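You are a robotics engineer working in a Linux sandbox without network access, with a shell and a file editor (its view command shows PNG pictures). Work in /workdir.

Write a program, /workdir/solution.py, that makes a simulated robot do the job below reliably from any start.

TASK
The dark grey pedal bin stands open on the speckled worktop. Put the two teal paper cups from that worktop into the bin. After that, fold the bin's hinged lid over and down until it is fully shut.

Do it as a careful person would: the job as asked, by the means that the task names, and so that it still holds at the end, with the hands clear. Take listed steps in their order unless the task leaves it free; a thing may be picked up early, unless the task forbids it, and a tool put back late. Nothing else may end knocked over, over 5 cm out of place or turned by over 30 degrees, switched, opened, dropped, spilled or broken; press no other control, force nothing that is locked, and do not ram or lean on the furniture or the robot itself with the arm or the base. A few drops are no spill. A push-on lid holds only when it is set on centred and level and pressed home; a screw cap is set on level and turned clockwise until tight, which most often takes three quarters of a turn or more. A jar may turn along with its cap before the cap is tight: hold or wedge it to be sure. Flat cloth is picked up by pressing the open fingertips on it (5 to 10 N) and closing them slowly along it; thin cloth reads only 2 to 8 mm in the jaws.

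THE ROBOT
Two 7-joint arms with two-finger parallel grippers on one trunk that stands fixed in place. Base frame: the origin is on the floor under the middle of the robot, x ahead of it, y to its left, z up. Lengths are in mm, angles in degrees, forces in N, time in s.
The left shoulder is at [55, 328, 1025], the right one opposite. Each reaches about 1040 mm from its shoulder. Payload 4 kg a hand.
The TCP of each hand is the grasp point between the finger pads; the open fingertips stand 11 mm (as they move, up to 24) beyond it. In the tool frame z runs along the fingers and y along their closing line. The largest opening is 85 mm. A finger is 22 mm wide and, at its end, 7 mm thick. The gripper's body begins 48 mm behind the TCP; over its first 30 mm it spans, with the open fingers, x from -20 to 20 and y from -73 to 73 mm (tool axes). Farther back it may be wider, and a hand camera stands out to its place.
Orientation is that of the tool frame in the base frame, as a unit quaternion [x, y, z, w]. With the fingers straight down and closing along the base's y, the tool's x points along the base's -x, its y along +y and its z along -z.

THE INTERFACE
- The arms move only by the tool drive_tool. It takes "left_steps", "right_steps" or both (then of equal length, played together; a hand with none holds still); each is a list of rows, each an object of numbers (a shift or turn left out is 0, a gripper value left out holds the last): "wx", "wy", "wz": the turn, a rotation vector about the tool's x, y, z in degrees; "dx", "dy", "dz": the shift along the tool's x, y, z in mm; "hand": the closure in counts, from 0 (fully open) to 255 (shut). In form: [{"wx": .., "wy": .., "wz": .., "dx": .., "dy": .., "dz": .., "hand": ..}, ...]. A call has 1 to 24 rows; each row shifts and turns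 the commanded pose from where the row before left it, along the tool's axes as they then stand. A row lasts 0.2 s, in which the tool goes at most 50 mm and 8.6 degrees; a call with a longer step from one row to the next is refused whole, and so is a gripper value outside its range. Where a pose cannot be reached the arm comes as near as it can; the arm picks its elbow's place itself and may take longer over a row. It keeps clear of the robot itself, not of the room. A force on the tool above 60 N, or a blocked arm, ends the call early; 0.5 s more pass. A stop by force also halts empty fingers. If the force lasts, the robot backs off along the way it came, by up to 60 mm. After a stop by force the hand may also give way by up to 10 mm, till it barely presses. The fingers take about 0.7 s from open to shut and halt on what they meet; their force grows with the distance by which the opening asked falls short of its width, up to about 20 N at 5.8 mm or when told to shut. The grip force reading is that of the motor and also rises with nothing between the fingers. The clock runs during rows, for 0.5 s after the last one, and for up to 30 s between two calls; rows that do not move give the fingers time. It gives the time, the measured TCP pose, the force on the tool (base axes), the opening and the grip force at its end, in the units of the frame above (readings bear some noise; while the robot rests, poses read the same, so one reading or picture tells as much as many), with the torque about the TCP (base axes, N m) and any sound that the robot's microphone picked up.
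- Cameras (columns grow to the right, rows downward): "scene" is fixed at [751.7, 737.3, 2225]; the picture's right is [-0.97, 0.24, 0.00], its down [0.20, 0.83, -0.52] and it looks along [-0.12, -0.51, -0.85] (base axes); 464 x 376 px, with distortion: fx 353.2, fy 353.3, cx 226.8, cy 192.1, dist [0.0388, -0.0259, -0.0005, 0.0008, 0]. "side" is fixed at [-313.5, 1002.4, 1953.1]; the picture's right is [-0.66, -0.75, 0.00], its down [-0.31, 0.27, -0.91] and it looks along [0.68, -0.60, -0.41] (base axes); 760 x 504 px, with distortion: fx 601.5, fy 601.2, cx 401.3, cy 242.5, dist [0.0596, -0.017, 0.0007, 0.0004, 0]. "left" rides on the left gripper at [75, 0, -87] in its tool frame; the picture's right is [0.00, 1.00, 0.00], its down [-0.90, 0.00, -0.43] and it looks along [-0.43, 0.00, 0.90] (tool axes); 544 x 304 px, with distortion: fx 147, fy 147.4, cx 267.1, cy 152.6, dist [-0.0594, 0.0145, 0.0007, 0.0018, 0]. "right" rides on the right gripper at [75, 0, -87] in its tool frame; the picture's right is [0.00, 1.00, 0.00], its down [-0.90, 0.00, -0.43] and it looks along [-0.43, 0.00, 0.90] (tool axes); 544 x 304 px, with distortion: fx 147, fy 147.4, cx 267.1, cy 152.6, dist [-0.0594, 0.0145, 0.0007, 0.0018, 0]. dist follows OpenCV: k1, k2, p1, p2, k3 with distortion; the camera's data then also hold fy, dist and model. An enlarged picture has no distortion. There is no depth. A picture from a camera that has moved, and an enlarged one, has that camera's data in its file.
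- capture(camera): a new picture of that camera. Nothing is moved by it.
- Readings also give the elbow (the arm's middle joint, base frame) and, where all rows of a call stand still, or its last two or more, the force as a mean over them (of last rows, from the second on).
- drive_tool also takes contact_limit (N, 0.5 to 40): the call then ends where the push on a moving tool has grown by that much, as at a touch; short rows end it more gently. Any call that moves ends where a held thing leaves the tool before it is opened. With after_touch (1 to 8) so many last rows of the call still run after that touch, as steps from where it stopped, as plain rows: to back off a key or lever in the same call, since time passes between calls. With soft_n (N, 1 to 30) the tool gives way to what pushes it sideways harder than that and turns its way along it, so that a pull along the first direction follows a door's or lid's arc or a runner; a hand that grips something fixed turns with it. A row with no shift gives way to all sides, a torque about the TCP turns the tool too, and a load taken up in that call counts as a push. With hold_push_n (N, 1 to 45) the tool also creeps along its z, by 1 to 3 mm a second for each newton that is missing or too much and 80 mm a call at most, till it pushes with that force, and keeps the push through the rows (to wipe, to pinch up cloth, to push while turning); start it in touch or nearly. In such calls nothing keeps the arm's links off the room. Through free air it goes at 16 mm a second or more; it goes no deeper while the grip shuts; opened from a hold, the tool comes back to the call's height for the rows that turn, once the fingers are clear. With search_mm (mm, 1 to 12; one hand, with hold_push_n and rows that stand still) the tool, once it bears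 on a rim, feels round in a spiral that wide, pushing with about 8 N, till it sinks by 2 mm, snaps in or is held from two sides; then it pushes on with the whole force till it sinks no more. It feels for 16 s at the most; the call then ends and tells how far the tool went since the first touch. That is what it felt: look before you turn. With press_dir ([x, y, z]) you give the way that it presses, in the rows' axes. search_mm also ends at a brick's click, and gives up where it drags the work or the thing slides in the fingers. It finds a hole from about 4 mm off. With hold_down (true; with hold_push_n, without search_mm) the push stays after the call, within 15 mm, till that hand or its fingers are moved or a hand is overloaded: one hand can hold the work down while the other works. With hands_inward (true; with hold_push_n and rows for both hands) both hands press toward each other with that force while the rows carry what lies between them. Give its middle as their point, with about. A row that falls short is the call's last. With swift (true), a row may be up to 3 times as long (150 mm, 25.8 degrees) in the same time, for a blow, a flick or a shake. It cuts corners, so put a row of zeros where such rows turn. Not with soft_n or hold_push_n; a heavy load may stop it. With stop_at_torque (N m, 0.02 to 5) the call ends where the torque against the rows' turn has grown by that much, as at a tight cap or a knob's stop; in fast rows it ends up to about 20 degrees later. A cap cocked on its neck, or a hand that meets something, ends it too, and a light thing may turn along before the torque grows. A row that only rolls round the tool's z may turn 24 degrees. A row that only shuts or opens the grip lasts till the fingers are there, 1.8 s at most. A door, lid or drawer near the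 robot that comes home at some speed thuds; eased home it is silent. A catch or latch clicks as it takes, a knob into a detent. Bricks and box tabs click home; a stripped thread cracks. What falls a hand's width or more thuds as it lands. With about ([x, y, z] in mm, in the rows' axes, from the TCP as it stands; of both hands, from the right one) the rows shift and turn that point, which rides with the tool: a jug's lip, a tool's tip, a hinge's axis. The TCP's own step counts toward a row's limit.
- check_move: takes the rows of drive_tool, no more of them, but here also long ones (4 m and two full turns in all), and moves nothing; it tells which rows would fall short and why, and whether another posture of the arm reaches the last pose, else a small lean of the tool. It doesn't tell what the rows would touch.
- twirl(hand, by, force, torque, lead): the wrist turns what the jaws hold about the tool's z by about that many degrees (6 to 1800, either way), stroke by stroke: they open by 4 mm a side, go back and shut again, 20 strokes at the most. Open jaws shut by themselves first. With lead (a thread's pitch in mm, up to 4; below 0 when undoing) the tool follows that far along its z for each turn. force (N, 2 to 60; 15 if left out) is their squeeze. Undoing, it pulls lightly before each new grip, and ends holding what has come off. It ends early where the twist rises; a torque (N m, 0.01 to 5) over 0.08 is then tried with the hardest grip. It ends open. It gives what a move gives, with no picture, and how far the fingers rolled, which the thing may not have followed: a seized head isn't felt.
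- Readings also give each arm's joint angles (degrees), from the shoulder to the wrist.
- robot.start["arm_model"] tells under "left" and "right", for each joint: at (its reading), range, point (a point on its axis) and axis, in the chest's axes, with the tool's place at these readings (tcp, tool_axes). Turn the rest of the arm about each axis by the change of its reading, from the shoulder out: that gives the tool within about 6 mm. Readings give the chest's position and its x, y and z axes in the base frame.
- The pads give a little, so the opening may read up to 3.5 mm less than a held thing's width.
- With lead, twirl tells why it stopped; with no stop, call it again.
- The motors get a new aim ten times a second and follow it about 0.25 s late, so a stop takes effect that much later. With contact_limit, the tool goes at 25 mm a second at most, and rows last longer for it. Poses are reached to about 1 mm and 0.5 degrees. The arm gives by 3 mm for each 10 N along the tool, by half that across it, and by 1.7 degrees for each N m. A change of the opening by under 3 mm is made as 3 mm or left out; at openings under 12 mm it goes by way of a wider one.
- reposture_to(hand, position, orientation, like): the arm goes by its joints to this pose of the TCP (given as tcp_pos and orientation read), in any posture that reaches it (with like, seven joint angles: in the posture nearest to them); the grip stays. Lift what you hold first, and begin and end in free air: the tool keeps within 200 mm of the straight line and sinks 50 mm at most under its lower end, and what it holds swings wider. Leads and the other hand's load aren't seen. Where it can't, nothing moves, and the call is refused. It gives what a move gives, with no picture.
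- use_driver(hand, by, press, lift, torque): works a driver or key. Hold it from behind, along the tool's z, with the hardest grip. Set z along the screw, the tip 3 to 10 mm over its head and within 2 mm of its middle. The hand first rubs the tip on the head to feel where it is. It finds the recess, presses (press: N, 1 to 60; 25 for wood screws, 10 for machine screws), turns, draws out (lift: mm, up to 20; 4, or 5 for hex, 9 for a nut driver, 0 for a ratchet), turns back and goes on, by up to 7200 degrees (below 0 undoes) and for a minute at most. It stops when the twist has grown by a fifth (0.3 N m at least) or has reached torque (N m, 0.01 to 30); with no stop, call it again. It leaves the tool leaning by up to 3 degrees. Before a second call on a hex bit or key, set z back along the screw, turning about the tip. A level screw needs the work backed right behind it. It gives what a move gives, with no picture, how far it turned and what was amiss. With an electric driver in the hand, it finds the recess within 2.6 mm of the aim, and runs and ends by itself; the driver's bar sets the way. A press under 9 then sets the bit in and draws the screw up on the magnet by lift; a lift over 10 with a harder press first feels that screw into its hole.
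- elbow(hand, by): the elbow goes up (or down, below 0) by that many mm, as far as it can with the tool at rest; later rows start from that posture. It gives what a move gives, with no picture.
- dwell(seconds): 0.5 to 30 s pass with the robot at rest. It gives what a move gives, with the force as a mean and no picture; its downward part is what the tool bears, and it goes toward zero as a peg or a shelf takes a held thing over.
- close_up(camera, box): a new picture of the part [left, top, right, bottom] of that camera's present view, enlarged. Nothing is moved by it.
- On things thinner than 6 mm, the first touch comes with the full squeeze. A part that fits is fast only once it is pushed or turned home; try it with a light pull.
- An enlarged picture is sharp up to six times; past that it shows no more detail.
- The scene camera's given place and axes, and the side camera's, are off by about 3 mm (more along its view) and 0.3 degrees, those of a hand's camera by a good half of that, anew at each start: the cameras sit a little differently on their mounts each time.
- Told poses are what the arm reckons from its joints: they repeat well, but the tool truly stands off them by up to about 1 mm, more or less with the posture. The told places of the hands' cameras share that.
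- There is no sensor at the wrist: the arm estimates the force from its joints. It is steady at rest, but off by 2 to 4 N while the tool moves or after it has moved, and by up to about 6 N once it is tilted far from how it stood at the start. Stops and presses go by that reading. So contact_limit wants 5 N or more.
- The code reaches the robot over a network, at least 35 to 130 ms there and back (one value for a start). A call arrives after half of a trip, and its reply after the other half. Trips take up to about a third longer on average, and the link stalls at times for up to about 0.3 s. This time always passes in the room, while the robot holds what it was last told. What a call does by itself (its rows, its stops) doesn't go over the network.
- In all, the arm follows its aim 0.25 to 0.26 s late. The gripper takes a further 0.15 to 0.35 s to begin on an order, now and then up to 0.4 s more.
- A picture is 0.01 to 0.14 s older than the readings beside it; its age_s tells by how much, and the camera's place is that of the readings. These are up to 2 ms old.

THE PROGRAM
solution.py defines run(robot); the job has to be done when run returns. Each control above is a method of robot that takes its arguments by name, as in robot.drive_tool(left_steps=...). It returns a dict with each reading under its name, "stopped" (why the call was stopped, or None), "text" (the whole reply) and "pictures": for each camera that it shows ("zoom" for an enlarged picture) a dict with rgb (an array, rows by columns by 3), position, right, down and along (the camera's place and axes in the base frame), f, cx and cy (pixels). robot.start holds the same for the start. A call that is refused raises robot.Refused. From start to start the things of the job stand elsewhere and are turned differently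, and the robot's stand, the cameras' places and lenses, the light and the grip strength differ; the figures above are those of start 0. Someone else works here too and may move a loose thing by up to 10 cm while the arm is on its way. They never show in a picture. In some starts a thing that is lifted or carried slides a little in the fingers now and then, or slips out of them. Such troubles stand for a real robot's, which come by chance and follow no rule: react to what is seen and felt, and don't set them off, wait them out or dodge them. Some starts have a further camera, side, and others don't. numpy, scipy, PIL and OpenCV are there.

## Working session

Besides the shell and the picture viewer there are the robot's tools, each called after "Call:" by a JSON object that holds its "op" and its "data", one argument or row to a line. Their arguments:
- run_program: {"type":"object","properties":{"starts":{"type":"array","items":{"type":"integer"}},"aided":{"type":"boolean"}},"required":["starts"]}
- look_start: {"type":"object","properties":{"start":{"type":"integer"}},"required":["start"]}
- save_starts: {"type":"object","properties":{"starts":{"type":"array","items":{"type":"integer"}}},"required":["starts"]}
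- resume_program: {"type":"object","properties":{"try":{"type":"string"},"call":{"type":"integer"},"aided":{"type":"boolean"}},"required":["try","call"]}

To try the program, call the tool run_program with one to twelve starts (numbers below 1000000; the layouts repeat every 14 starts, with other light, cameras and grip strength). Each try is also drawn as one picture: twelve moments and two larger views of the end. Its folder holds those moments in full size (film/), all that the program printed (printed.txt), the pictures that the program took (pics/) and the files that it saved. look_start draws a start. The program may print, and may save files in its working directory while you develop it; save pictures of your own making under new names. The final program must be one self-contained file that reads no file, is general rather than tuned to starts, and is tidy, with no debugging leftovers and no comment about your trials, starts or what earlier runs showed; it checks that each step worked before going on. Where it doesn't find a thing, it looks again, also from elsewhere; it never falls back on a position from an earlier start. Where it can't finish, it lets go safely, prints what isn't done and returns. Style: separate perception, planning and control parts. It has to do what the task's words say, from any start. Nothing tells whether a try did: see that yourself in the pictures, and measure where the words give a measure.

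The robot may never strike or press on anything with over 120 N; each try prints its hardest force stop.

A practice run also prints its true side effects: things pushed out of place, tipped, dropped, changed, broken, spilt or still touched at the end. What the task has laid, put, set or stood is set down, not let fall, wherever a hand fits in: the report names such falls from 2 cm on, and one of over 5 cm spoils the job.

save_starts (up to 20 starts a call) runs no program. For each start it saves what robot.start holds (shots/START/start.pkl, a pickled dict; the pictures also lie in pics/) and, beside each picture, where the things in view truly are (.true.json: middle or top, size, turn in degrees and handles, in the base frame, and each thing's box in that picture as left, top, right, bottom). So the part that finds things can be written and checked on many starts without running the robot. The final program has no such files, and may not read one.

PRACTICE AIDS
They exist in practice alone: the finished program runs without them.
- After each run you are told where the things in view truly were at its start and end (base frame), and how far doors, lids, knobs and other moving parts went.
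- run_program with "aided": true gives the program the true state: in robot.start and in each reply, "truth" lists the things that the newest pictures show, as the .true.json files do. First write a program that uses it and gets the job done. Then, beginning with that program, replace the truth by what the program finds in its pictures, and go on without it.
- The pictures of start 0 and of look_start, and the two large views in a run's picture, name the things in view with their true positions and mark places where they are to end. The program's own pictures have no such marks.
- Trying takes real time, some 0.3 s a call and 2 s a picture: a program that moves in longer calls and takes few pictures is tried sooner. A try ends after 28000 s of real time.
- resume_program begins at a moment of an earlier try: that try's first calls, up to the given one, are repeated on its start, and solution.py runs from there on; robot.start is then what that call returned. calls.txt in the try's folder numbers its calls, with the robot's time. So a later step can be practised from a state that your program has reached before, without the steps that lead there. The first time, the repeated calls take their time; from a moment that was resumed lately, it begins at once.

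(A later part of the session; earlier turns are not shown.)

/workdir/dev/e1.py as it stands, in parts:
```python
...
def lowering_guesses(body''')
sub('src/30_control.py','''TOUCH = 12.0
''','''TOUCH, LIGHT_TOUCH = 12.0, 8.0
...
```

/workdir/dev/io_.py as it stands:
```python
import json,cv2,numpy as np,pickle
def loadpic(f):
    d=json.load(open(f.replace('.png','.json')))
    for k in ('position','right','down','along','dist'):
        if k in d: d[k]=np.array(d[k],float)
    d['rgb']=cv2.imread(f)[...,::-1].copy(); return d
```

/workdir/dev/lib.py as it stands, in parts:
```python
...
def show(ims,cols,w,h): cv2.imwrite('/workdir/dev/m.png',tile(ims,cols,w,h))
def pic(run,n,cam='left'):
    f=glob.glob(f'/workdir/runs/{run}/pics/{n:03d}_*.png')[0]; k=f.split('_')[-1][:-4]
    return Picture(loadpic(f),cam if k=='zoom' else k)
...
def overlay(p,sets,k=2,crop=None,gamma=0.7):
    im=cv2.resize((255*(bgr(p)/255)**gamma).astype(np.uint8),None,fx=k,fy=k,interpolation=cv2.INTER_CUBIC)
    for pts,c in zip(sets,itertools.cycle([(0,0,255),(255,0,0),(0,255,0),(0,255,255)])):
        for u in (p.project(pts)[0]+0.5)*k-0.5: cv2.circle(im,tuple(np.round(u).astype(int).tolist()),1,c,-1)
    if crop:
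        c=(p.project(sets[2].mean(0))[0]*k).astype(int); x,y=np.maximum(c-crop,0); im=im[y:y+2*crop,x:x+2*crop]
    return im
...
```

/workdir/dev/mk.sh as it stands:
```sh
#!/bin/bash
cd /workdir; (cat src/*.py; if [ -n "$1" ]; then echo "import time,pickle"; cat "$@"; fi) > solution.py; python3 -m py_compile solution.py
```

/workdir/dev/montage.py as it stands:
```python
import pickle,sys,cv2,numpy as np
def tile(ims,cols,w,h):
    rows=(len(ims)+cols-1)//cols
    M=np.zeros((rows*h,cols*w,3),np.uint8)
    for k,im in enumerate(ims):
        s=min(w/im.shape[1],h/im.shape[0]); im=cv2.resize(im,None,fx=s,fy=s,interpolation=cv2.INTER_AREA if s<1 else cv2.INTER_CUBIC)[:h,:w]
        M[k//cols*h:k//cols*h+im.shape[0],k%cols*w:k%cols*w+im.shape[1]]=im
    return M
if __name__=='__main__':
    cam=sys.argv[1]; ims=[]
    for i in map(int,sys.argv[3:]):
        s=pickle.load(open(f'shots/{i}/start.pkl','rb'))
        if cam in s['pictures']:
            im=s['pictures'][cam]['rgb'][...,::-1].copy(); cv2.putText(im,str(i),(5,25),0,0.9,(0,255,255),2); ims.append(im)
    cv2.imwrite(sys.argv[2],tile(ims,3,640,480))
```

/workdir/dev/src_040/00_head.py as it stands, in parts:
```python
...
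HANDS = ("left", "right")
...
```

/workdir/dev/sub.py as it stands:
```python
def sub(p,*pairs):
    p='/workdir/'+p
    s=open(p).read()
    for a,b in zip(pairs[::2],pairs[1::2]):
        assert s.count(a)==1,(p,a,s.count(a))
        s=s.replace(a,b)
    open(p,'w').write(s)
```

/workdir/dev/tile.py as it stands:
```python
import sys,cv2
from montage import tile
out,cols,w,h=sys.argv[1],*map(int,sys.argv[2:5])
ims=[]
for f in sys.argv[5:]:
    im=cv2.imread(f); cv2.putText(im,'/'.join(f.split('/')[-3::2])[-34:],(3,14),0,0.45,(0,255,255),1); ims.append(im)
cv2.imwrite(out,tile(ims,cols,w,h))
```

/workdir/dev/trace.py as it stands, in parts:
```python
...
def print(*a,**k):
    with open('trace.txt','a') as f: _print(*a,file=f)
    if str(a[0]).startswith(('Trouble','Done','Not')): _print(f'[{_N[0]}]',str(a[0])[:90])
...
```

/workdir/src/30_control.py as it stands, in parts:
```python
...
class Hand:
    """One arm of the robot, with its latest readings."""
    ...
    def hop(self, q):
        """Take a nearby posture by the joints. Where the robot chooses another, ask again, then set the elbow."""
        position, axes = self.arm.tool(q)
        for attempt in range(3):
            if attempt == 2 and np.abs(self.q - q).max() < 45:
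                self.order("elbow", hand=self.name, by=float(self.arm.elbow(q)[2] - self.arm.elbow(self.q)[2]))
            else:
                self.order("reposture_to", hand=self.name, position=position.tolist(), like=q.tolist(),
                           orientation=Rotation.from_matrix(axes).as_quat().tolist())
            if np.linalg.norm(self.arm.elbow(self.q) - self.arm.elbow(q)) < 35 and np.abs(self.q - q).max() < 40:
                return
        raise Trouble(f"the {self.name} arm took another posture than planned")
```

View /workdir/runs/043_start2101/film.png

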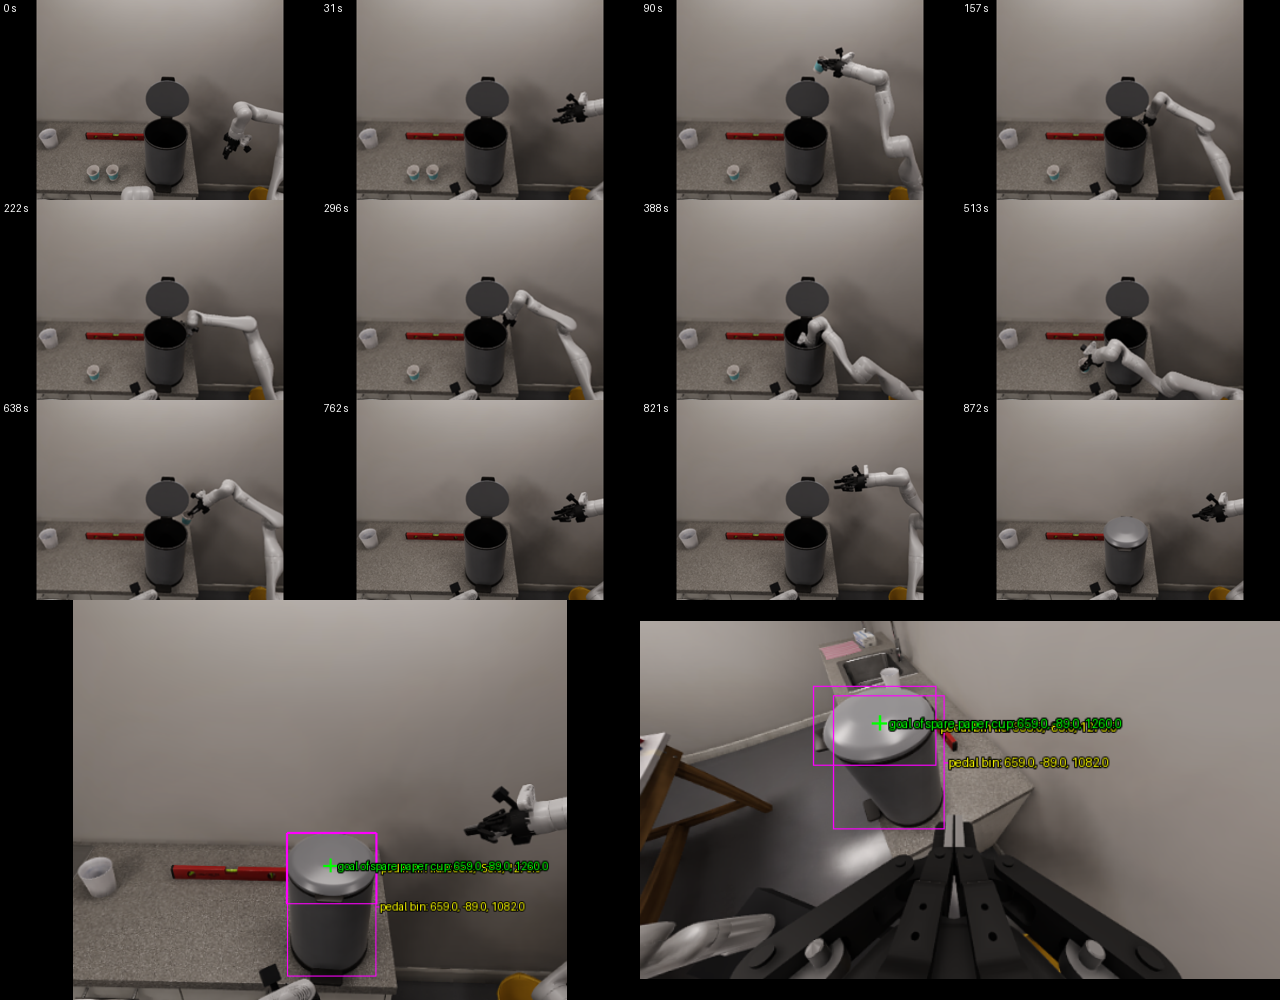

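```bash
cd /workdir/dev && cat > e2.py <<'EOF'
from sub import sub
sub('src/30_control.py','if attempt == 2 and np.abs(self.q - q).max() < 45:','if attempt == 2 and np.abs(self.q - q)[:4].max() < 45:')
EOF
PYTHONPATH=.:$PYTHONPATH python3 e2.py; cd ..; cat > dev/probe.py <<'EOF'
def run(robot):
    h=Hand(robot,'right'); print(h.q)
    try: h.hop(np.array([105.7,-66.4,56.9,92.6,24.4,21.7,40.7]))
    except Trouble as t: print(t)
    print(h.q)
EOF
dev/mk.sh dev/probe.py
```

```text
(no output)
```

Call:
{"op": "resume_program", "data": {
  "try": "043_start2101",
  "call": 471
}}

```text
start 2101: the program ran to its end; ended at 753 s after 3 calls; force stops 0; side effects: none; picture: runs/044_start2101/film.png
truly, at the start (base frame, mm): spare paper cup middle [925.0, 264.0, 949.0], turned -137.0 degrees; pedal bin middle [659.0, -89.0, 1082.0], turned -138.0 degrees; spare paper cup middle [846.0, 177.0, 949.0], turned -5.0 degrees; pedal bin lid middle [759.0, -198.0, 1384.0], turned to 94.0 degrees (shut 0.0, open 94.0); pedal middle [558.0, 22.0, 949.0], turned to -0.0 degrees (shut 0.0, open 6.0)
truly, at the end (base frame, mm): spare paper cup middle [666.0, -44.0, 973.0], turned -162.0 degrees; pedal bin middle [659.0, -89.0, 1082.0], turned -138.0 degrees; spare paper cup middle [629.0, -136.0, 973.0], turned 65.0 degrees; pedal bin lid middle [759.0, -198.0, 1384.0], turned to 94.0 degrees (shut 0.0, open 94.0)
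truly, parts that move: pedal bin lid turns from 0 (shut) to 94 (open) degrees: 94 at the start, 94 to 94 on the way, 94 at the end; pedal turns from 0 (shut) to 6 (open) degrees: -0 at the start, -0 to -0 on the way, -0 at the end; top right studio unit drawer slides from 0 (shut) to 475 (open) mm: 0 at the start, 0 to 0 on the way, 0 at the end
[101.2 -52.4  52.6  91.1  26.9  29.2  32.5]
[105.6 -66.4  56.9  92.7  24.7  21.6  40.2]
```

```bash
cd /workdir && dev/mk.sh && cp solution.py dev/final_045.py && md5sum solution.py && python3 -m py_compile solution.py && (python3 -m pyflakes solution.py 2>/dev/null; true) && grep -n "open(\|pickle\|truth\|print(" solution.py; tail -18 solution.py; ls runs | sed 's/.*start//' | sort -n | uniq | tr '\n' ' '
```

```text
795042b565c1580b1e7d4dbf10ff0dd6  solution.py
1749:        print(f"Not done: {len(self.binned)} of {CUP_COUNT} cups are in the bin, and its lid is not known to be shut.")
1760:            print(f"Trouble: {trouble}.")
1763:        print("Done: both cups are in the bin and its lid is shut.")
            self.go_to_lookouts(LOOKOUTS[0])
        print(f"Not done: {len(self.binned)} of {CUP_COUNT} cups are in the bin, and its lid is not known to be shut.")


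def run(robot):
    job = Job(robot)
    troubled, troubles = False, 0
    while not job.shut and troubles < MOST_TROUBLES and job.relays < MOST_RELAYS:
        try:
            job.recover() if troubled else job.step()
            troubled = False
        except Trouble as trouble:
            print(f"Trouble: {trouble}.")
            troubled, troubles = True, troubles + 1
    if job.shut:
        print("Done: both cups are in the bin and its lid is shut.")
    else:
        job.give_up()
0 1 2 3 4 5 6 8 9 12 13 14 16 17 19 20 21 22 23 24 25 26 27 28 29 30 31 32 33 34 35 36 37 38 39 40 41 42 43 45 47 48 49 50 52 53 54 112 114 116 120 121 122 124 125 2100 2101 2103 2105 2106 2107 2108 2109 2111 2116 2118 
```

Call:
{"op": "run_program", "data": {
  "starts": [3500,3506,3508,3509,3510,3512,3513]
}}

```text
start 3500: the program ran to its end; ended at 364 s after 188 calls; force stops 0; side effects: none; picture: runs/045_start3500/film.png
truly, at the start (base frame, mm): spare paper cup middle [593.0, 364.0, 949.0], turned 87.0 degrees; pedal bin middle [685.0, 99.0, 1082.0], turned -19.0 degrees; spare paper cup middle [831.0, 493.0, 949.0], turned 9.0 degrees; pedal bin lid middle [734.0, 239.0, 1384.0], turned to 94.0 degrees (shut 0.0, open 94.0); pedal middle [636.0, -43.0, 949.0], turned to -0.0 degrees (shut 0.0, open 6.0)
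truly, at the end (base frame, mm): spare paper cup middle [704.0, 66.0, 973.0], turned 61.0 degrees; pedal bin middle [685.0, 99.0, 1082.0], turned -19.0 degrees; spare paper cup middle [675.0, 155.0, 973.0], turned 62.0 degrees; pedal bin lid middle [685.0, 98.0, 1273.0], turned to -0.0 degrees (shut 0.0, open 94.0)
truly, parts that move: pedal bin lid turns from 0 (shut) to 94 (open) degrees: 94 at the start, -0 to 94 on the way, -0 at the end; pedal turns from 0 (shut) to 6 (open) degrees: -0 at the start, -0 to -0 on the way, -0 at the end; top right studio unit drawer slides from 0 (shut) to 475 (open) mm: 0 at the start, 0 to 0 on the way, 0 at the end; second right studio unit drawer slides from 0 (shut) to 475 (open) mm: 0 at the start, 0 to 0 on the way, 0 at the end
Done: both cups are in the bin and its lid is shut.

start 3506: the program ran to its end; ended at 349 s after 166 calls; force stops 0; side effects: none; picture: runs/045_start3506/film.png
truly, at the start (base frame, mm): spare paper cup middle [711.0, -107.0, 949.0], turned -144.0 degrees; pedal bin middle [624.0, -573.0, 1082.0], turned -38.0 degrees; spare paper cup middle [760.0, -286.0, 949.0], turned 79.0 degrees; pedal bin lid middle [715.0, -456.0, 1384.0], turned to 94.0 degrees (shut 0.0, open 94.0); pedal middle [531.0, -691.0, 949.0], turned to -0.0 degrees (shut 0.0, open 6.0)
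truly, at the end (base frame, mm): spare paper cup middle [638.0, -537.0, 973.0], turned -156.0 degrees; pedal bin middle [624.0, -573.0, 1082.0], turned -38.0 degrees; spare paper cup middle [623.0, -625.0, 973.0], turned 14.0 degrees; pedal bin lid middle [623.0, -574.0, 1273.0], turned to -0.0 degrees (shut 0.0, open 94.0)
truly, parts that move: pedal bin lid turns from 0 (shut) to 94 (open) degrees: 94 at the start, -0 to 94 on the way, -0 at the end; pedal turns from 0 (shut) to 6 (open) degrees: -0 at the start, -0 to -0 on the way, -0 at the end; top right studio unit drawer slides from 0 (shut) to 475 (open) mm: 0 at the start, 0 to 0 on the way, 0 at the end
Done: both cups are in the bin and its lid is shut.

start 3508: the program ran to its end; ended at 850 s after 433 calls; force stops 0; side effects: spare cup broken; picture: runs/045_start3508/film.png
truly, at the start (base frame, mm): spare paper cup middle [838.0, 302.0, 949.0], turned -82.0 degrees; pedal bin middle [671.0, -275.0, 1082.0], turned -168.0 degrees; spare paper cup middle [665.0, 345.0, 949.0], turned 158.0 degrees; pedal bin lid middle [702.0, -420.0, 1384.0], turned to 94.0 degrees (shut 0.0, open 94.0); pedal middle [640.0, -128.0, 949.0], turned to -0.0 degrees (shut 0.0, open 6.0)
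truly, at the end (base frame, mm): spare paper cup middle [692.0, -244.0, 973.0], turned 92.0 degrees; pedal bin middle [671.0, -275.0, 1082.0], turned -168.0 degrees; spare paper cup middle [660.0, -333.0, 964.0], turned 163.0 degrees; pedal bin lid middle [671.0, -274.0, 1273.0], turned to -0.0 degrees (shut 0.0, open 94.0)
truly, parts that move: pedal bin lid turns from 0 (shut) to 94 (open) degrees: 94 at the start, -0 to 94 on the way, -0 at the end; pedal turns from 0 (shut) to 6 (open) degrees: -0 at the start, -0 to -0 on the way, -0 at the end; top right studio unit drawer slides from 0 (shut) to 475 (open) mm: 0 at the start, 0 to 0 on the way, 0 at the end; second right studio unit drawer slides from 0 (shut) to 475 (open) mm: 0 at the start, 0 to 0 on the way, 0 at the end; left studio unit cupboard door turns from 0 (shut) to 94 (open) degrees: 0 at the start, 0 to 0 on the way, 0 at the end
Trouble: the left arm stopped: stopped (left hand): the held thing left the tool; the commanded pose is now the measured one.
Trouble: the left arm stopped: stopped (left hand): the held thing left the tool; the commanded pose is now the measured one.
Trouble: the right arm stopped: stopped in row 13 (right hand): the held thing left the tool; the commanded pose is now the measured one.
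Trouble: the right arm stopped: stopped (right hand): the held thing left the tool; the commanded pose is now the measured one.
Trouble: the lid is not where it was.
Done: both cups are in the bin and its lid is shut.

start 3509: the program ran to its end; ended at 393 s after 194 calls; force stops 0; side effects: none; picture: runs/045_start3509/film.png
truly, at the start (base frame, mm): spare paper cup middle [649.0, 667.0, 949.0], turned -117.0 degrees; pedal bin middle [680.0, 130.0, 1082.0], turned -11.0 degrees; spare paper cup middle [653.0, 433.0, 949.0], turned 78.0 degrees; pedal bin lid middle [707.0, 275.0, 1384.0], turned to 94.0 degrees (shut 0.0, open 94.0)
truly, at the end (base frame, mm): spare paper cup middle [699.0, 174.0, 973.0], turned -115.0 degrees; pedal bin middle [680.0, 130.0, 1082.0], turned -11.0 degrees; spare paper cup middle [647.0, 110.0, 973.0], turned 26.0 degrees; pedal bin lid middle [680.0, 129.0, 1273.0], turned to -0.0 degrees (shut 0.0, open 94.0)
truly, parts that move: pedal bin lid turns from 0 (shut) to 94 (open) degrees: 94 at the start, -0 to 94 on the way, -0 at the end; pedal turns from 0 (shut) to 6 (open) degrees: -0 at the start, -0 to -0 on the way, -0 at the end; top right studio unit drawer slides from 0 (shut) to 475 (open) mm: 0 at the start, 0 to 0 on the way, 0 at the end; second right studio unit drawer slides from 0 (shut) to 475 (open) mm: 0 at the start, 0 to 0 on the way, 0 at the end
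Trouble: the cup is no longer as it was.
Done: both cups are in the bin and its lid is shut.

start 3510: the program ran to its end; ended at 505 s after 250 calls; force stops 0; side effects: none; picture: runs/045_start3510/film.png
truly, at the start (base frame, mm): spare paper cup middle [786.0, 239.0, 949.0], turned 68.0 degrees; pedal bin middle [683.0, -197.0, 1082.0], turned -147.0 degrees; spare paper cup middle [778.0, 73.0, 949.0], turned 48.0 degrees; pedal bin lid middle [764.0, -321.0, 1384.0], turned to 94.0 degrees (shut 0.0, open 94.0); pedal middle [601.0, -71.0, 949.0], turned to -0.0 degrees (shut 0.0, open 6.0)
truly, at the end (base frame, mm): spare paper cup middle [688.0, -141.0, 973.0], turned 111.0 degrees; pedal bin middle [683.0, -197.0, 1082.0], turned -147.0 degrees; spare paper cup middle [704.0, -229.0, 973.0], turned 4.0 degrees; pedal bin lid middle [682.0, -196.0, 1273.0], turned to -0.0 degrees (shut 0.0, open 94.0)
truly, parts that move: pedal bin lid turns from 0 (shut) to 94 (open) degrees: 94 at the start, -0 to 94 on the way, -0 at the end; pedal turns from 0 (shut) to 6 (open) degrees: -0 at the start, -0 to -0 on the way, -0 at the end; top right studio unit drawer slides from 0 (shut) to 475 (open) mm: 0 at the start, 0 to 0 on the way, 0 at the end; second right studio unit drawer slides from 0 (shut) to 475 (open) mm: 0 at the start, 0 to 0 on the way, 0 at the end
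Trouble: the right arm refused a move: it found no way there; nothing moved.
Trouble: the right arm refused a move: it found no way there; nothing moved.
Done: both cups are in the bin and its lid is shut.

start 3512: the program ran to its end; ended at 346 s after 170 calls; force stops 0; side effects: none; picture: runs/045_start3512/film.png
truly, at the start (base frame, mm): spare paper cup middle [452.0, 155.0, 949.0], turned 89.0 degrees; pedal bin middle [604.0, -316.0, 1082.0], turned -91.0 degrees; spare paper cup middle [563.0, 59.0, 949.0], turned -117.0 degrees; pedal bin lid middle [752.0, -320.0, 1384.0], turned to 94.0 degrees (shut 0.0, open 94.0); pedal middle [454.0, -312.0, 949.0], turned to -0.0 degrees (shut 0.0, open 6.0)
truly, at the end (base frame, mm): spare paper cup middle [622.0, -354.0, 973.0], turned 3.0 degrees; pedal bin middle [604.0, -316.0, 1082.0], turned -91.0 degrees; spare paper cup middle [596.0, -257.0, 973.0], turned -138.0 degrees; pedal bin lid middle [603.0, -316.0, 1273.0], turned to -0.0 degrees (shut 0.0, open 94.0)
truly, parts that move: pedal bin lid turns from 0 (shut) to 94 (open) degrees: 94 at the start, -0 to 94 on the way, -0 at the end; pedal turns from 0 (shut) to 6 (open) degrees: -0 at the start, -0 to -0 on the way, -0 at the end; top right studio unit drawer slides from 0 (shut) to 475 (open) mm: 0 at the start, 0 to 0 on the way, 0 at the end
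Done: both cups are in the bin and its lid is shut.

start 3513: the program ran to its end; ended at 436 s after 230 calls; force stops 0; side effects: none; picture: runs/045_start3513/film.png
truly, at the start (base frame, mm): spare paper cup middle [535.0, -212.0, 949.0], turned 61.0 degrees; pedal bin middle [610.0, -542.0, 1082.0], turned 144.0 degrees; spare paper cup middle [828.0, -46.0, 949.0], turned 143.0 degrees; pedal bin lid middle [524.0, -662.0, 1384.0], turned to 94.0 degrees (shut 0.0, open 94.0); pedal middle [697.0, -420.0, 949.0], turned to -0.0 degrees (shut 0.0, open 6.0)
truly, at the end (base frame, mm): spare paper cup middle [603.0, -504.0, 973.0], turned 68.0 degrees; pedal bin middle [610.0, -542.0, 1082.0], turned 145.0 degrees; spare paper cup middle [588.0, -582.0, 973.0], turned 42.0 degrees; pedal bin lid middle [611.0, -541.0, 1273.0], turned to -0.0 degrees (shut 0.0, open 94.0)
truly, parts that move: pedal bin lid turns from 0 (shut) to 94 (open) degrees: 94 at the start, -0 to 94 on the way, -0 at the end; pedal turns from 0 (shut) to 6 (open) degrees: -0 at the start, -0 to -0 on the way, -0 at the end; top right studio unit drawer slides from 0 (shut) to 475 (open) mm: 0 at the start, 0 to 0 on the way, 0 at the end; second right studio unit drawer slides from 0 (shut) to 475 (open) mm: 0 at the start, 0 to 0 on the way, 0 at the end
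Trouble: the cup is no longer as it was.
Done: both cups are in the bin and its lid is shut.
```

```bash
cd /workdir; python3 - <<'EOF'
import itertools
L=[l.split() for l in open('runs/045_start3508/calls.txt')]
out=[]
for k,g in itertools.groupby(L,key=lambda l:l[3] if l[3] not in('capture','close_up') else 'pic'):
    g=list(g); out.append(f"{g[0][0]}:{k[:5]}x{len(g)}@{g[0][1]}")
print(' '.join(out))
EOF
ls runs/045_start3508/pics/*.png | xargs -n1 basename | sed 's/.png//' | tr '\n' ' '
```

```text
1:reposx15@1.6 16:picx13@26.7 29:reposx7@45.7 36:picx2@55.8 38:drivex1@60.1 39:picx2@60.2 41:drivex4@63.3 45:picx2@70.8 47:reposx9@74.1 56:picx6@88.9 62:reposx4@94.8 66:drivex10@103.2 76:reposx4@136.8 80:picx2@142.2 82:reposx5@145.1 87:picx10@152.7 97:reposx5@191.4 102:picx2@197.9 104:drivex1@202.6 105:picx2@202.7 107:drivex4@205.5 111:picx2@212.9 113:reposx1@215.4 114:drivex1@216.8 115:reposx4@218.9 119:picx2@224.0 121:drivex1@231.0 122:reposx9@232.3 131:picx10@246.2 141:reposx5@282.3 146:picx2@289.3 148:drivex1@294.8 149:picx2@294.9 151:drivex4@297.8 155:picx2@304.8 157:reposx4@307.1 161:drivex1@311.2 162:reposx4@313.3 166:picx2@318.4 168:drivex1@324.8 169:reposx8@326.9 177:picx10@339.3 187:reposx5@379.0 192:picx2@388.1 194:drivex1@392.6 195:picx2@392.7 197:drivex2@396.1 199:dwellx2@398.4 201:drivex1@401.5 202:dwellx2@402.6 204:drivex1@406.9 205:dwellx1@408.0 206:picx2@408.1 208:reposx8@411.2 216:dwellx1@421.1 217:picx2@421.2 219:drivex3@426.6 222:reposx6@433.2 228:picx10@443.1 238:reposx4@461.1 242:picx2@466.9 244:drivex1@471.1 245:picx2@471.1 247:drivex2@474.2 249:dwellx1@476.7 250:drivex1@477.9 251:dwellx1@479.0 252:drivex1@482.5 253:dwellx1@483.6 254:drivex1@484.9 255:dwellx1@486.0 256:drivex1@487.3 257:dwellx1@488.4 258:drivex1@489.7 259:dwellx1@490.8 260:drivex2@492.2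 262:reposx5@494.9 267:picx2@499.7 269:reposx5@507.8 274:picx10@518.1 284:reposx4@535.6 288:picx2@541.4 290:drivex1@545.5 291:picx2@545.6 293:drivex2@548.7 295:dwellx1@551.2 296:drivex1@553.1 297:dwellx1@554.2 298:drivex1@555.4 299:dwellx1@556.5 300:drivex1@559.7 301:dwellx1@560.8 302:picx2@560.9 304:reposx1@563.3 305:dwellx2@564.4 307:picx2@565.6 309:reposx5@568.2 314:picx4@573.4 318:dwellx1@578.1 319:picx2@578.2 321:reposx4@580.2 325:drivex9@590.2 334:reposx3@621.6 337:picx2@624.7 339:reposx5@632.7 344:picx4@643.0 348:drivex1@662.8 349:reposx4@665.1 353:elbowx1@670.3 354:picx4@670.4 358:reposx4@691.8 362:elbowx1@695.8 363:reposx2@697.2 365:elbowx1@699.5 366:picx4@699.6 370:reposx4@722.5 374:elbowx1@727.0 375:reposx2@728.2 377:elbowx1@730.5 378:picx4@730.6 382:reposx2@736.3 384:elbowx1@738.3 385:reposx2@740.5 387:picx4@742.3 391:reposx4@763.5 395:elbowx1@769.4 396:picx4@769.5 400:reposx4@790.9 404:elbowx1@795.6 405:reposx2@797.0 407:elbowx1@799.4 408:picx4@799.5 412:drivex4@809.0 416:picx4@824.3 420:drivex1@829.1 421:reposx3@831.3 424:drivex2@839.2 426:reposx4@843.1 430:picx4@849.2
000_left 000_right 000_scene 000_side 020_left 021_right 022_scene 023_side 024_zoom 025_zoom 026_zoom 027_zoom 029_zoom 030_zoom 031_zoom 032_zoom 033_zoom 043_right 044_zoom 047_right 048_zoom 054_right 056_zoom 069_left 070_right 071_scene 072_side 073_right 074_zoom 099_right 100_zoom 107_left 108_right 109_scene 110_side 111_zoom 112_zoom 113_zoom 114_zoom 116_zoom 117_zoom 124_left 125_zoom 128_left 129_zoom 134_left 135_zoom 143_right 144_zoom 157_left 158_right 159_scene 160_side 161_zoom 162_zoom 163_zoom 164_zoom 165_zoom 166_zoom 173_left 174_zoom 176_left 177_zoom 183_left 184_zoom 195_right 196_zoom 207_left 208_right 209_scene 210_side 211_zoom 212_zoom 213_zoom 214_zoom 215_zoom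 216_zoom 223_right 224_zoom 226_right 227_zoom 238_right 239_zoom 250_right 251_zoom 261_left 262_right 263_scene 264_side 265_zoom 266_zoom 267_zoom 268_zoom 269_zoom 270_zoom 276_right 277_zoom 279_right 280_zoom 302_right 303_zoom 309_left 311_right 312_scene 313_side 314_zoom 315_zoom 316_zoom 317_zoom 318_zoom 319_zoom 324_right 325_zoom 327_right 328_zoom 339_right 340_zoom 344_right 345_zoom 351_left 352_right 353_scene 354_side 356_right 357_zoom 375_right 376_zoom 383_left 384_right 385_scene 386_side 393_left 394_right 395_scene 396_side 405_left 406_right 407_scene 408_side 417_left 418_right 419_scene 420_side 426_left 427_right 428_scene 429_side 435_left 436_right 437_scene 438_side 447_left 448_right 449_scene 450_side 455_left 456_right 457_scene 458_side 469_left 470_right 471_scene 472_side 
```

View /workdir/runs/045_start3508/film.png

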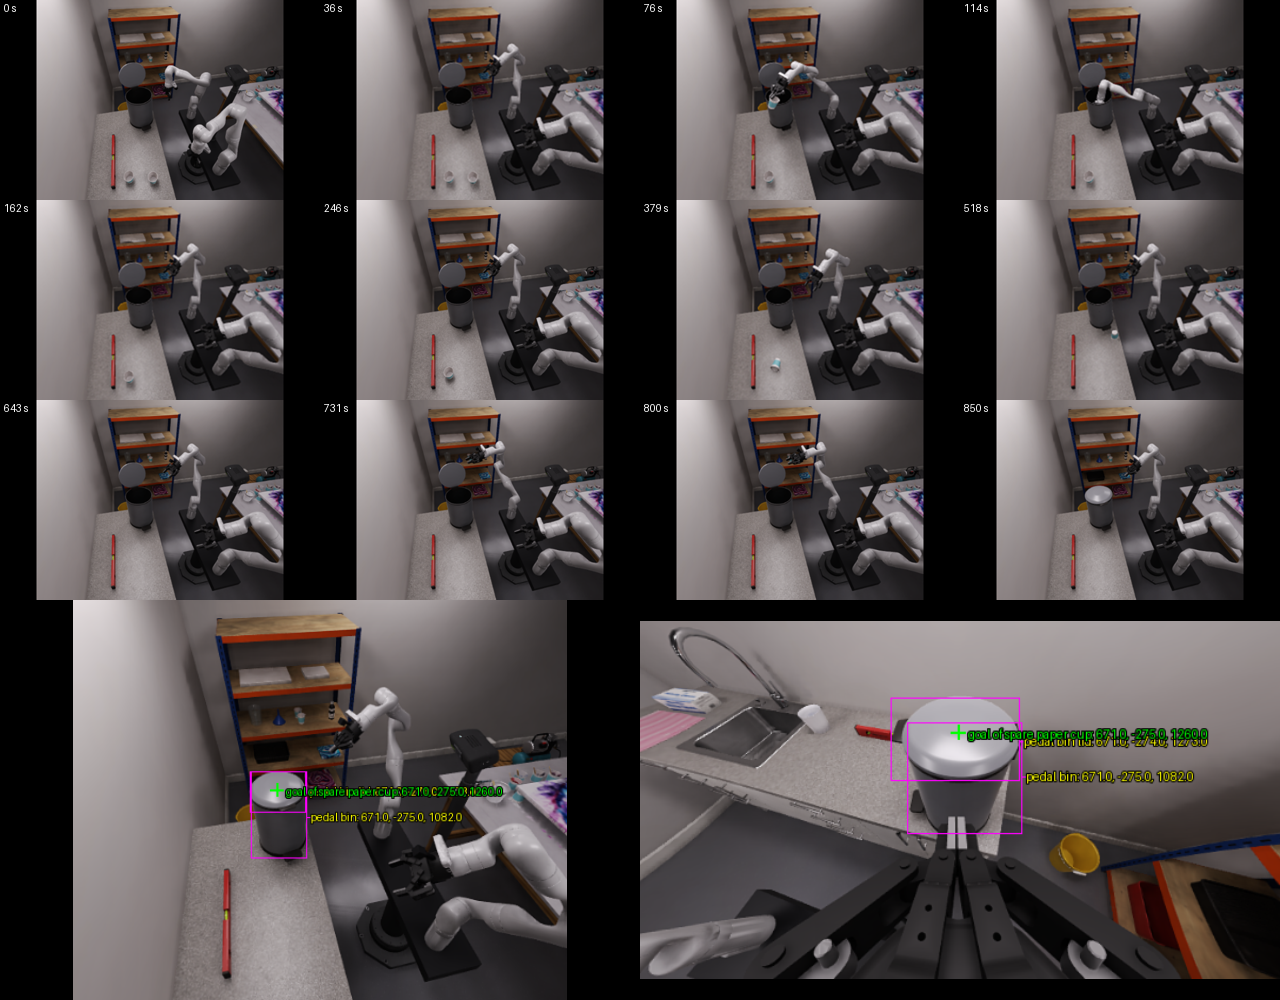

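```bash
cd /workdir/dev && cat z.py; PYTHONPATH=.:$PYTHONPATH python3 - <<'EOF'
from lib import *
ims=[]
for n in (135,184,224,227,239,251,277,280,303,325,328,340,345,357,376):
    p=pic('045_start3508',n,'right'); im=overlay(p,[],k=1); cv2.putText(im,str(n),(5,25),0,0.9,(0,255,255),2); ims.append(im)
show(ims,4,450,254)
EOF
cd ..; cat > dev/probe.py <<'EOF'
def run(robot):
    s=robot.start
    for h in HANDS: print(h,s.get(h+'_tcp_pos'),s.get(h+'_gripper_width'),s.get(h+'_grasp_force'),s.get(h+'_ft_force'))
    print([(t['centre'],t['tilt'],t['size']) for t in s.get('truth',[]) if 'cup' in t['name']], s.get('stopped'))
EOF
dev/mk.sh dev/probe.py
```

```text
import sys,glob,subprocess
fs=[]
for a in sys.argv[1:]:
    if '_' in a: run=a
    else: fs+=glob.glob(f'/workdir/runs/{run}/pics/{int(a):03d}_*.png')
subprocess.run(['python3','/workdir/dev/tile.py','/workdir/dev/m.png','3' if len(fs)<=9 else '4','480','330']+fs)
```

View /workdir/dev/m.png

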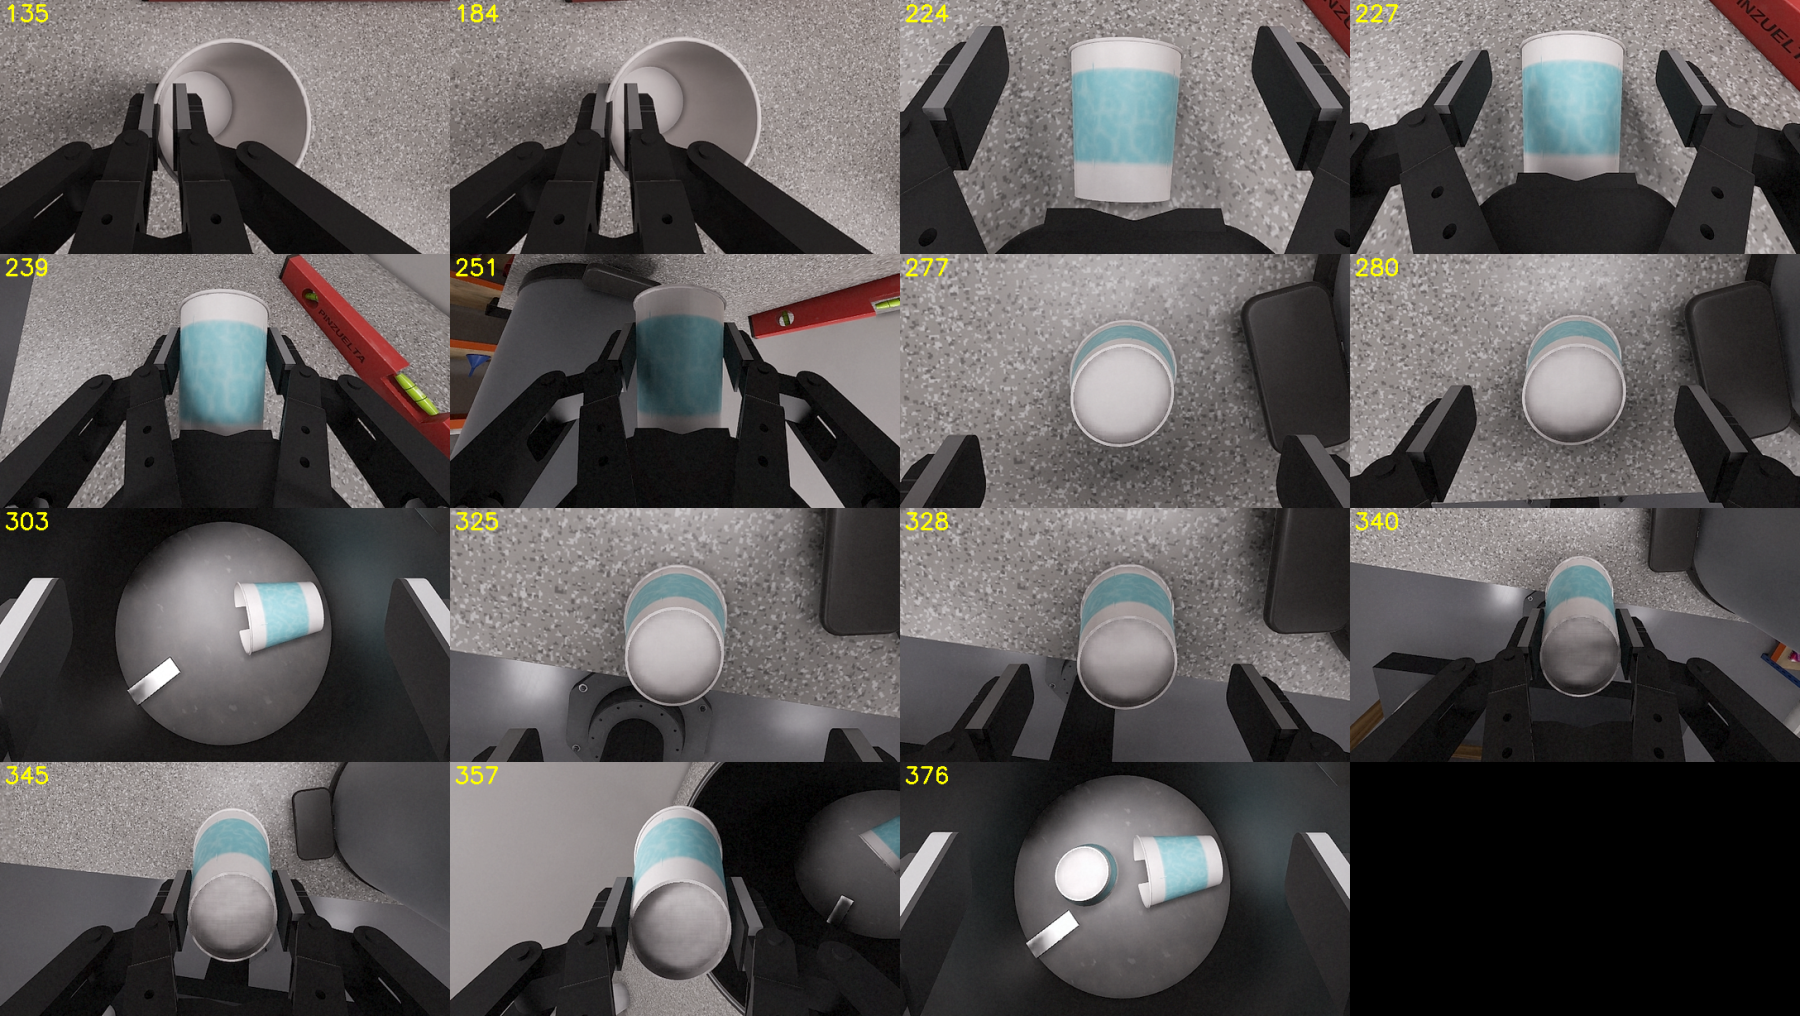

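Call:
{"op": "resume_program", "data": {
  "try": "045_start3508",
  "call": 205,
  "aided": true
}}

```text
start 3508: the program ran to its end; ended at 408 s after 0 calls; force stops 0; side effects: spare cup broken; spare cup is still touched; picture: runs/046_start3508/film.png
truly, at the start (base frame, mm): spare paper cup middle [838.0, 302.0, 949.0], turned -82.0 degrees; pedal bin middle [671.0, -275.0, 1082.0], turned -168.0 degrees; spare paper cup middle [665.0, 345.0, 949.0], turned 158.0 degrees; pedal bin lid middle [702.0, -420.0, 1384.0], turned to 94.0 degrees (shut 0.0, open 94.0); pedal middle [640.0, -128.0, 949.0], turned to -0.0 degrees (shut 0.0, open 6.0)
truly, at the end (base frame, mm): spare paper cup middle [770.0, 191.0, 1044.0], turned -63.0 degrees; pedal bin middle [671.0, -275.0, 1082.0], turned -168.0 degrees; spare paper cup middle [660.0, -333.0, 964.0], turned 163.0 degrees; pedal bin lid middle [702.0, -420.0, 1384.0], turned to 94.0 degrees (shut 0.0, open 94.0); spirit level middle [958.0, 117.0, 936.0], turned -90.0 degrees; pedal middle [640.0, -128.0, 949.0], turned to -0.0 degrees (shut 0.0, open 6.0); top right studio unit drawer middle [776.0, 449.0, 779.0], slid to 0.0 (shut 0.0, open 475.0); used mixing tub middle [949.0, 580.0, 964.0], turned -90.0 degrees
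truly, parts that move: pedal bin lid turns from 0 (shut) to 94 (open) degrees: 94 at the start, 94 to 94 on the way, 94 at the end; pedal turns from 0 (shut) to 6 (open) degrees: -0 at the start, -0 to -0 on the way, -0 at the end; top right studio unit drawer slides from 0 (shut) to 475 (open) mm: 0 at the start, 0 to 0 on the way, 0 at the end; second right studio unit drawer slides from 0 (shut) to 475 (open) mm: 0 at the start, 0 to 0 on the way, 0 at the end
left [395.0, 340.1, 1400.3] 85.1 0.1 [1.1, 1.4, 2.7]
right [774.8, 197.1, 1052.0] 56.8 1.8 [-1.7, 0.3, -0.6]
[([770.0, 191.0, 1044.0], 81, [70.0, 69.0, 78.0]), ([660.0, -333.0, 964.0], 83, [70.0, 69.0, 78.0])] None
```

```bash
cd /workdir && sed -n 60,78p runs/045_start3508/calls.txt
```

```text
60 93.1 s capture
61 93.2 s close_up
62 94.8 s reposture_to
63 95.9 s reposture_to
64 96.7 s reposture_to
65 97.8 s reposture_to
66 103.2 s drive_tool
67 108.6 s drive_tool
68 114.0 s drive_tool
69 117.0 s drive_tool
70 118.9 s drive_tool
71 120.1 s drive_tool
72 125.5 s drive_tool
73 130.9 s drive_tool
74 133.5 s drive_tool
75 135.2 s drive_tool
76 136.8 s reposture_to
77 138.9 s reposture_to
78 140.9 s reposture_to
```

Call:
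{"op": "resume_program", "data": {
  "try": "045_start3508",
  "call": 69,
  "aided": true
}}

```text
start 3508: the program ran to its end; ended at 117 s after 0 calls; force stops 0; side effects: spare cup is still touched; picture: runs/047_start3508/film.png
truly, at the start (base frame, mm): spare paper cup middle [838.0, 302.0, 949.0], turned -82.0 degrees; pedal bin middle [671.0, -275.0, 1082.0], turned -168.0 degrees; spare paper cup middle [665.0, 345.0, 949.0], turned 158.0 degrees; pedal bin lid middle [702.0, -420.0, 1384.0], turned to 94.0 degrees (shut 0.0, open 94.0); pedal middle [640.0, -128.0, 949.0], turned to -0.0 degrees (shut 0.0, open 6.0)
truly, at the end (base frame, mm): spare paper cup middle [838.0, 302.0, 949.0], turned -82.0 degrees; pedal bin middle [671.0, -275.0, 1082.0], turned -168.0 degrees; spare paper cup middle [656.0, -334.0, 976.0], turned -168.0 degrees; pedal bin lid middle [702.0, -420.0, 1384.0], turned to 94.0 degrees (shut 0.0, open 94.0); pedal middle [640.0, -128.0, 949.0], turned to -0.0 degrees (shut 0.0, open 6.0)
truly, parts that move: pedal bin lid turns from 0 (shut) to 94 (open) degrees: 94 at the start, 94 to 94 on the way, 94 at the end; pedal turns from 0 (shut) to 6 (open) degrees: -0 at the start, -0 to -0 on the way, -0 at the end; top right studio unit drawer slides from 0 (shut) to 475 (open) mm: 0 at the start, 0 to 0 on the way, 0 at the end; second right studio unit drawer slides from 0 (shut) to 475 (open) mm: 0 at the start, 0 to 0 on the way, 0 at the end
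left [394.8, 340.1, 1400.1] 85.1 0.0 [2.1, -0.3, 2.1]
right [679.5, -300.0, 1016.8] 6.4 42.0 [-0.2, 1.0, 2.8]
[([838.0, 302.0, 949.0], 0, [70.0, 69.0, 78.0]), ([656.0, -334.0, 976.0], 58, [70.0, 69.0, 78.0])] None
```

Call:
{"op": "resume_program", "data": {
  "try": "045_start3508",
  "call": 70,
  "aided": true
}}

```text
start 3508: the program ran to its end; ended at 119 s after 0 calls; force stops 0; side effects: spare cup is still touched; picture: runs/048_start3508/film.png
truly, at the start (base frame, mm): spare paper cup middle [838.0, 302.0, 949.0], turned -82.0 degrees; pedal bin middle [671.0, -275.0, 1082.0], turned -168.0 degrees; spare paper cup middle [665.0, 345.0, 949.0], turned 158.0 degrees; pedal bin lid middle [702.0, -420.0, 1384.0], turned to 94.0 degrees (shut 0.0, open 94.0); pedal middle [640.0, -128.0, 949.0], turned to -0.0 degrees (shut 0.0, open 6.0)
truly, at the end (base frame, mm): spare paper cup middle [838.0, 302.0, 949.0], turned -82.0 degrees; pedal bin middle [671.0, -275.0, 1082.0], turned -168.0 degrees; spare paper cup middle [656.0, -335.0, 975.0], turned -169.0 degrees; pedal bin lid middle [702.0, -420.0, 1384.0], turned to 94.0 degrees (shut 0.0, open 94.0); pedal middle [640.0, -128.0, 949.0], turned to -0.0 degrees (shut 0.0, open 6.0)
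truly, parts that move: pedal bin lid turns from 0 (shut) to 94 (open) degrees: 94 at the start, 94 to 94 on the way, 94 at the end; pedal turns from 0 (shut) to 6 (open) degrees: -0 at the start, -0 to -0 on the way, -0 at the end
left [394.8, 340.1, 1400.2] 85.1 0.0 [2.0, 0.0, 1.7]
right [680.2, -299.5, 1014.6] 6.4 41.8 [0.0, -1.4, -0.4]
[([838.0, 302.0, 949.0], 0, [70.0, 69.0, 78.0]), ([656.0, -335.0, 975.0], 60, [70.0, 69.0, 78.0])] stopped in row 7 (right hand): the force on the tool changed by as much as was asked; the commanded pose now lies on the row's line, as far along as the tool got
```

Call:
{"op": "resume_program", "data": {
  "try": "045_start3508",
  "call": 71,
  "aided": true
}}

```text
start 3508: the program ran to its end; ended at 120 s after 0 calls; force stops 0; side effects: spare cup is still touched; picture: runs/049_start3508/film.png
truly, at the start (base frame, mm): spare paper cup middle [838.0, 302.0, 949.0], turned -82.0 degrees; pedal bin middle [671.0, -275.0, 1082.0], turned -168.0 degrees; spare paper cup middle [665.0, 345.0, 949.0], turned 158.0 degrees; pedal bin lid middle [702.0, -420.0, 1384.0], turned to 94.0 degrees (shut 0.0, open 94.0); pedal middle [640.0, -128.0, 949.0], turned to -0.0 degrees (shut 0.0, open 6.0)
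truly, at the end (base frame, mm): spare paper cup middle [838.0, 302.0, 949.0], turned -82.0 degrees; pedal bin middle [671.0, -275.0, 1082.0], turned -168.0 degrees; spare paper cup middle [654.0, -335.0, 971.0], turned 162.0 degrees; pedal bin lid middle [702.0, -420.0, 1384.0], turned to 94.0 degrees (shut 0.0, open 94.0); pedal middle [640.0, -128.0, 949.0], turned to -0.0 degrees (shut 0.0, open 6.0)
truly, parts that move: pedal bin lid turns from 0 (shut) to 94 (open) degrees: 94 at the start, 94 to 94 on the way, 94 at the end; pedal turns from 0 (shut) to 6 (open) degrees: -0 at the start, -0 to -0 on the way, -0 at the end
left [394.8, 340.1, 1400.2] 85.1 0.1 [2.1, 0.0, 1.7]
right [680.0, -300.5, 1014.8] 30.0 0.0 [-0.4, -0.6, 0.2]
[([838.0, 302.0, 949.0], 0, [70.0, 69.0, 78.0]), ([654.0, -335.0, 971.0], 71, [70.0, 69.0, 78.0])] None
```

Call:
{"op": "resume_program", "data": {
  "try": "045_start3508",
  "call": 72,
  "aided": true
}}

```text
start 3508: the program ran to its end; ended at 126 s after 0 calls; force stops 0; side effects: none; picture: runs/050_start3508/film.png
truly, at the start (base frame, mm): spare paper cup middle [838.0, 302.0, 949.0], turned -82.0 degrees; pedal bin middle [671.0, -275.0, 1082.0], turned -168.0 degrees; spare paper cup middle [665.0, 345.0, 949.0], turned 158.0 degrees; pedal bin lid middle [702.0, -420.0, 1384.0], turned to 94.0 degrees (shut 0.0, open 94.0); pedal middle [640.0, -128.0, 949.0], turned to -0.0 degrees (shut 0.0, open 6.0)
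truly, at the end (base frame, mm): spare paper cup middle [838.0, 302.0, 949.0], turned -82.0 degrees; pedal bin middle [671.0, -275.0, 1082.0], turned -168.0 degrees; spare paper cup middle [660.0, -333.0, 964.0], turned 163.0 degrees; pedal bin lid middle [702.0, -420.0, 1384.0], turned to 94.0 degrees (shut 0.0, open 94.0); pedal middle [640.0, -128.0, 949.0], turned to -0.0 degrees (shut 0.0, open 6.0)
truly, parts that move: pedal bin lid turns from 0 (shut) to 94 (open) degrees: 94 at the start, 94 to 94 on the way, 94 at the end; pedal turns from 0 (shut) to 6 (open) degrees: -0 at the start, -0 to -0 on the way, -0 at the end
left [394.8, 340.1, 1400.2] 85.1 0.0 [3.1, 0.2, 1.7]
right [706.5, -285.8, 1157.1] 30.0 0.1 [-1.3, -0.7, -0.9]
[([838.0, 302.0, 949.0], 0, [70.0, 69.0, 78.0]), ([660.0, -333.0, 964.0], 83, [70.0, 69.0, 78.0])] None
```

```bash
cd /workdir/dev && python3 z.py 045_start3508 56 74 100
```

```text
(no output)
```

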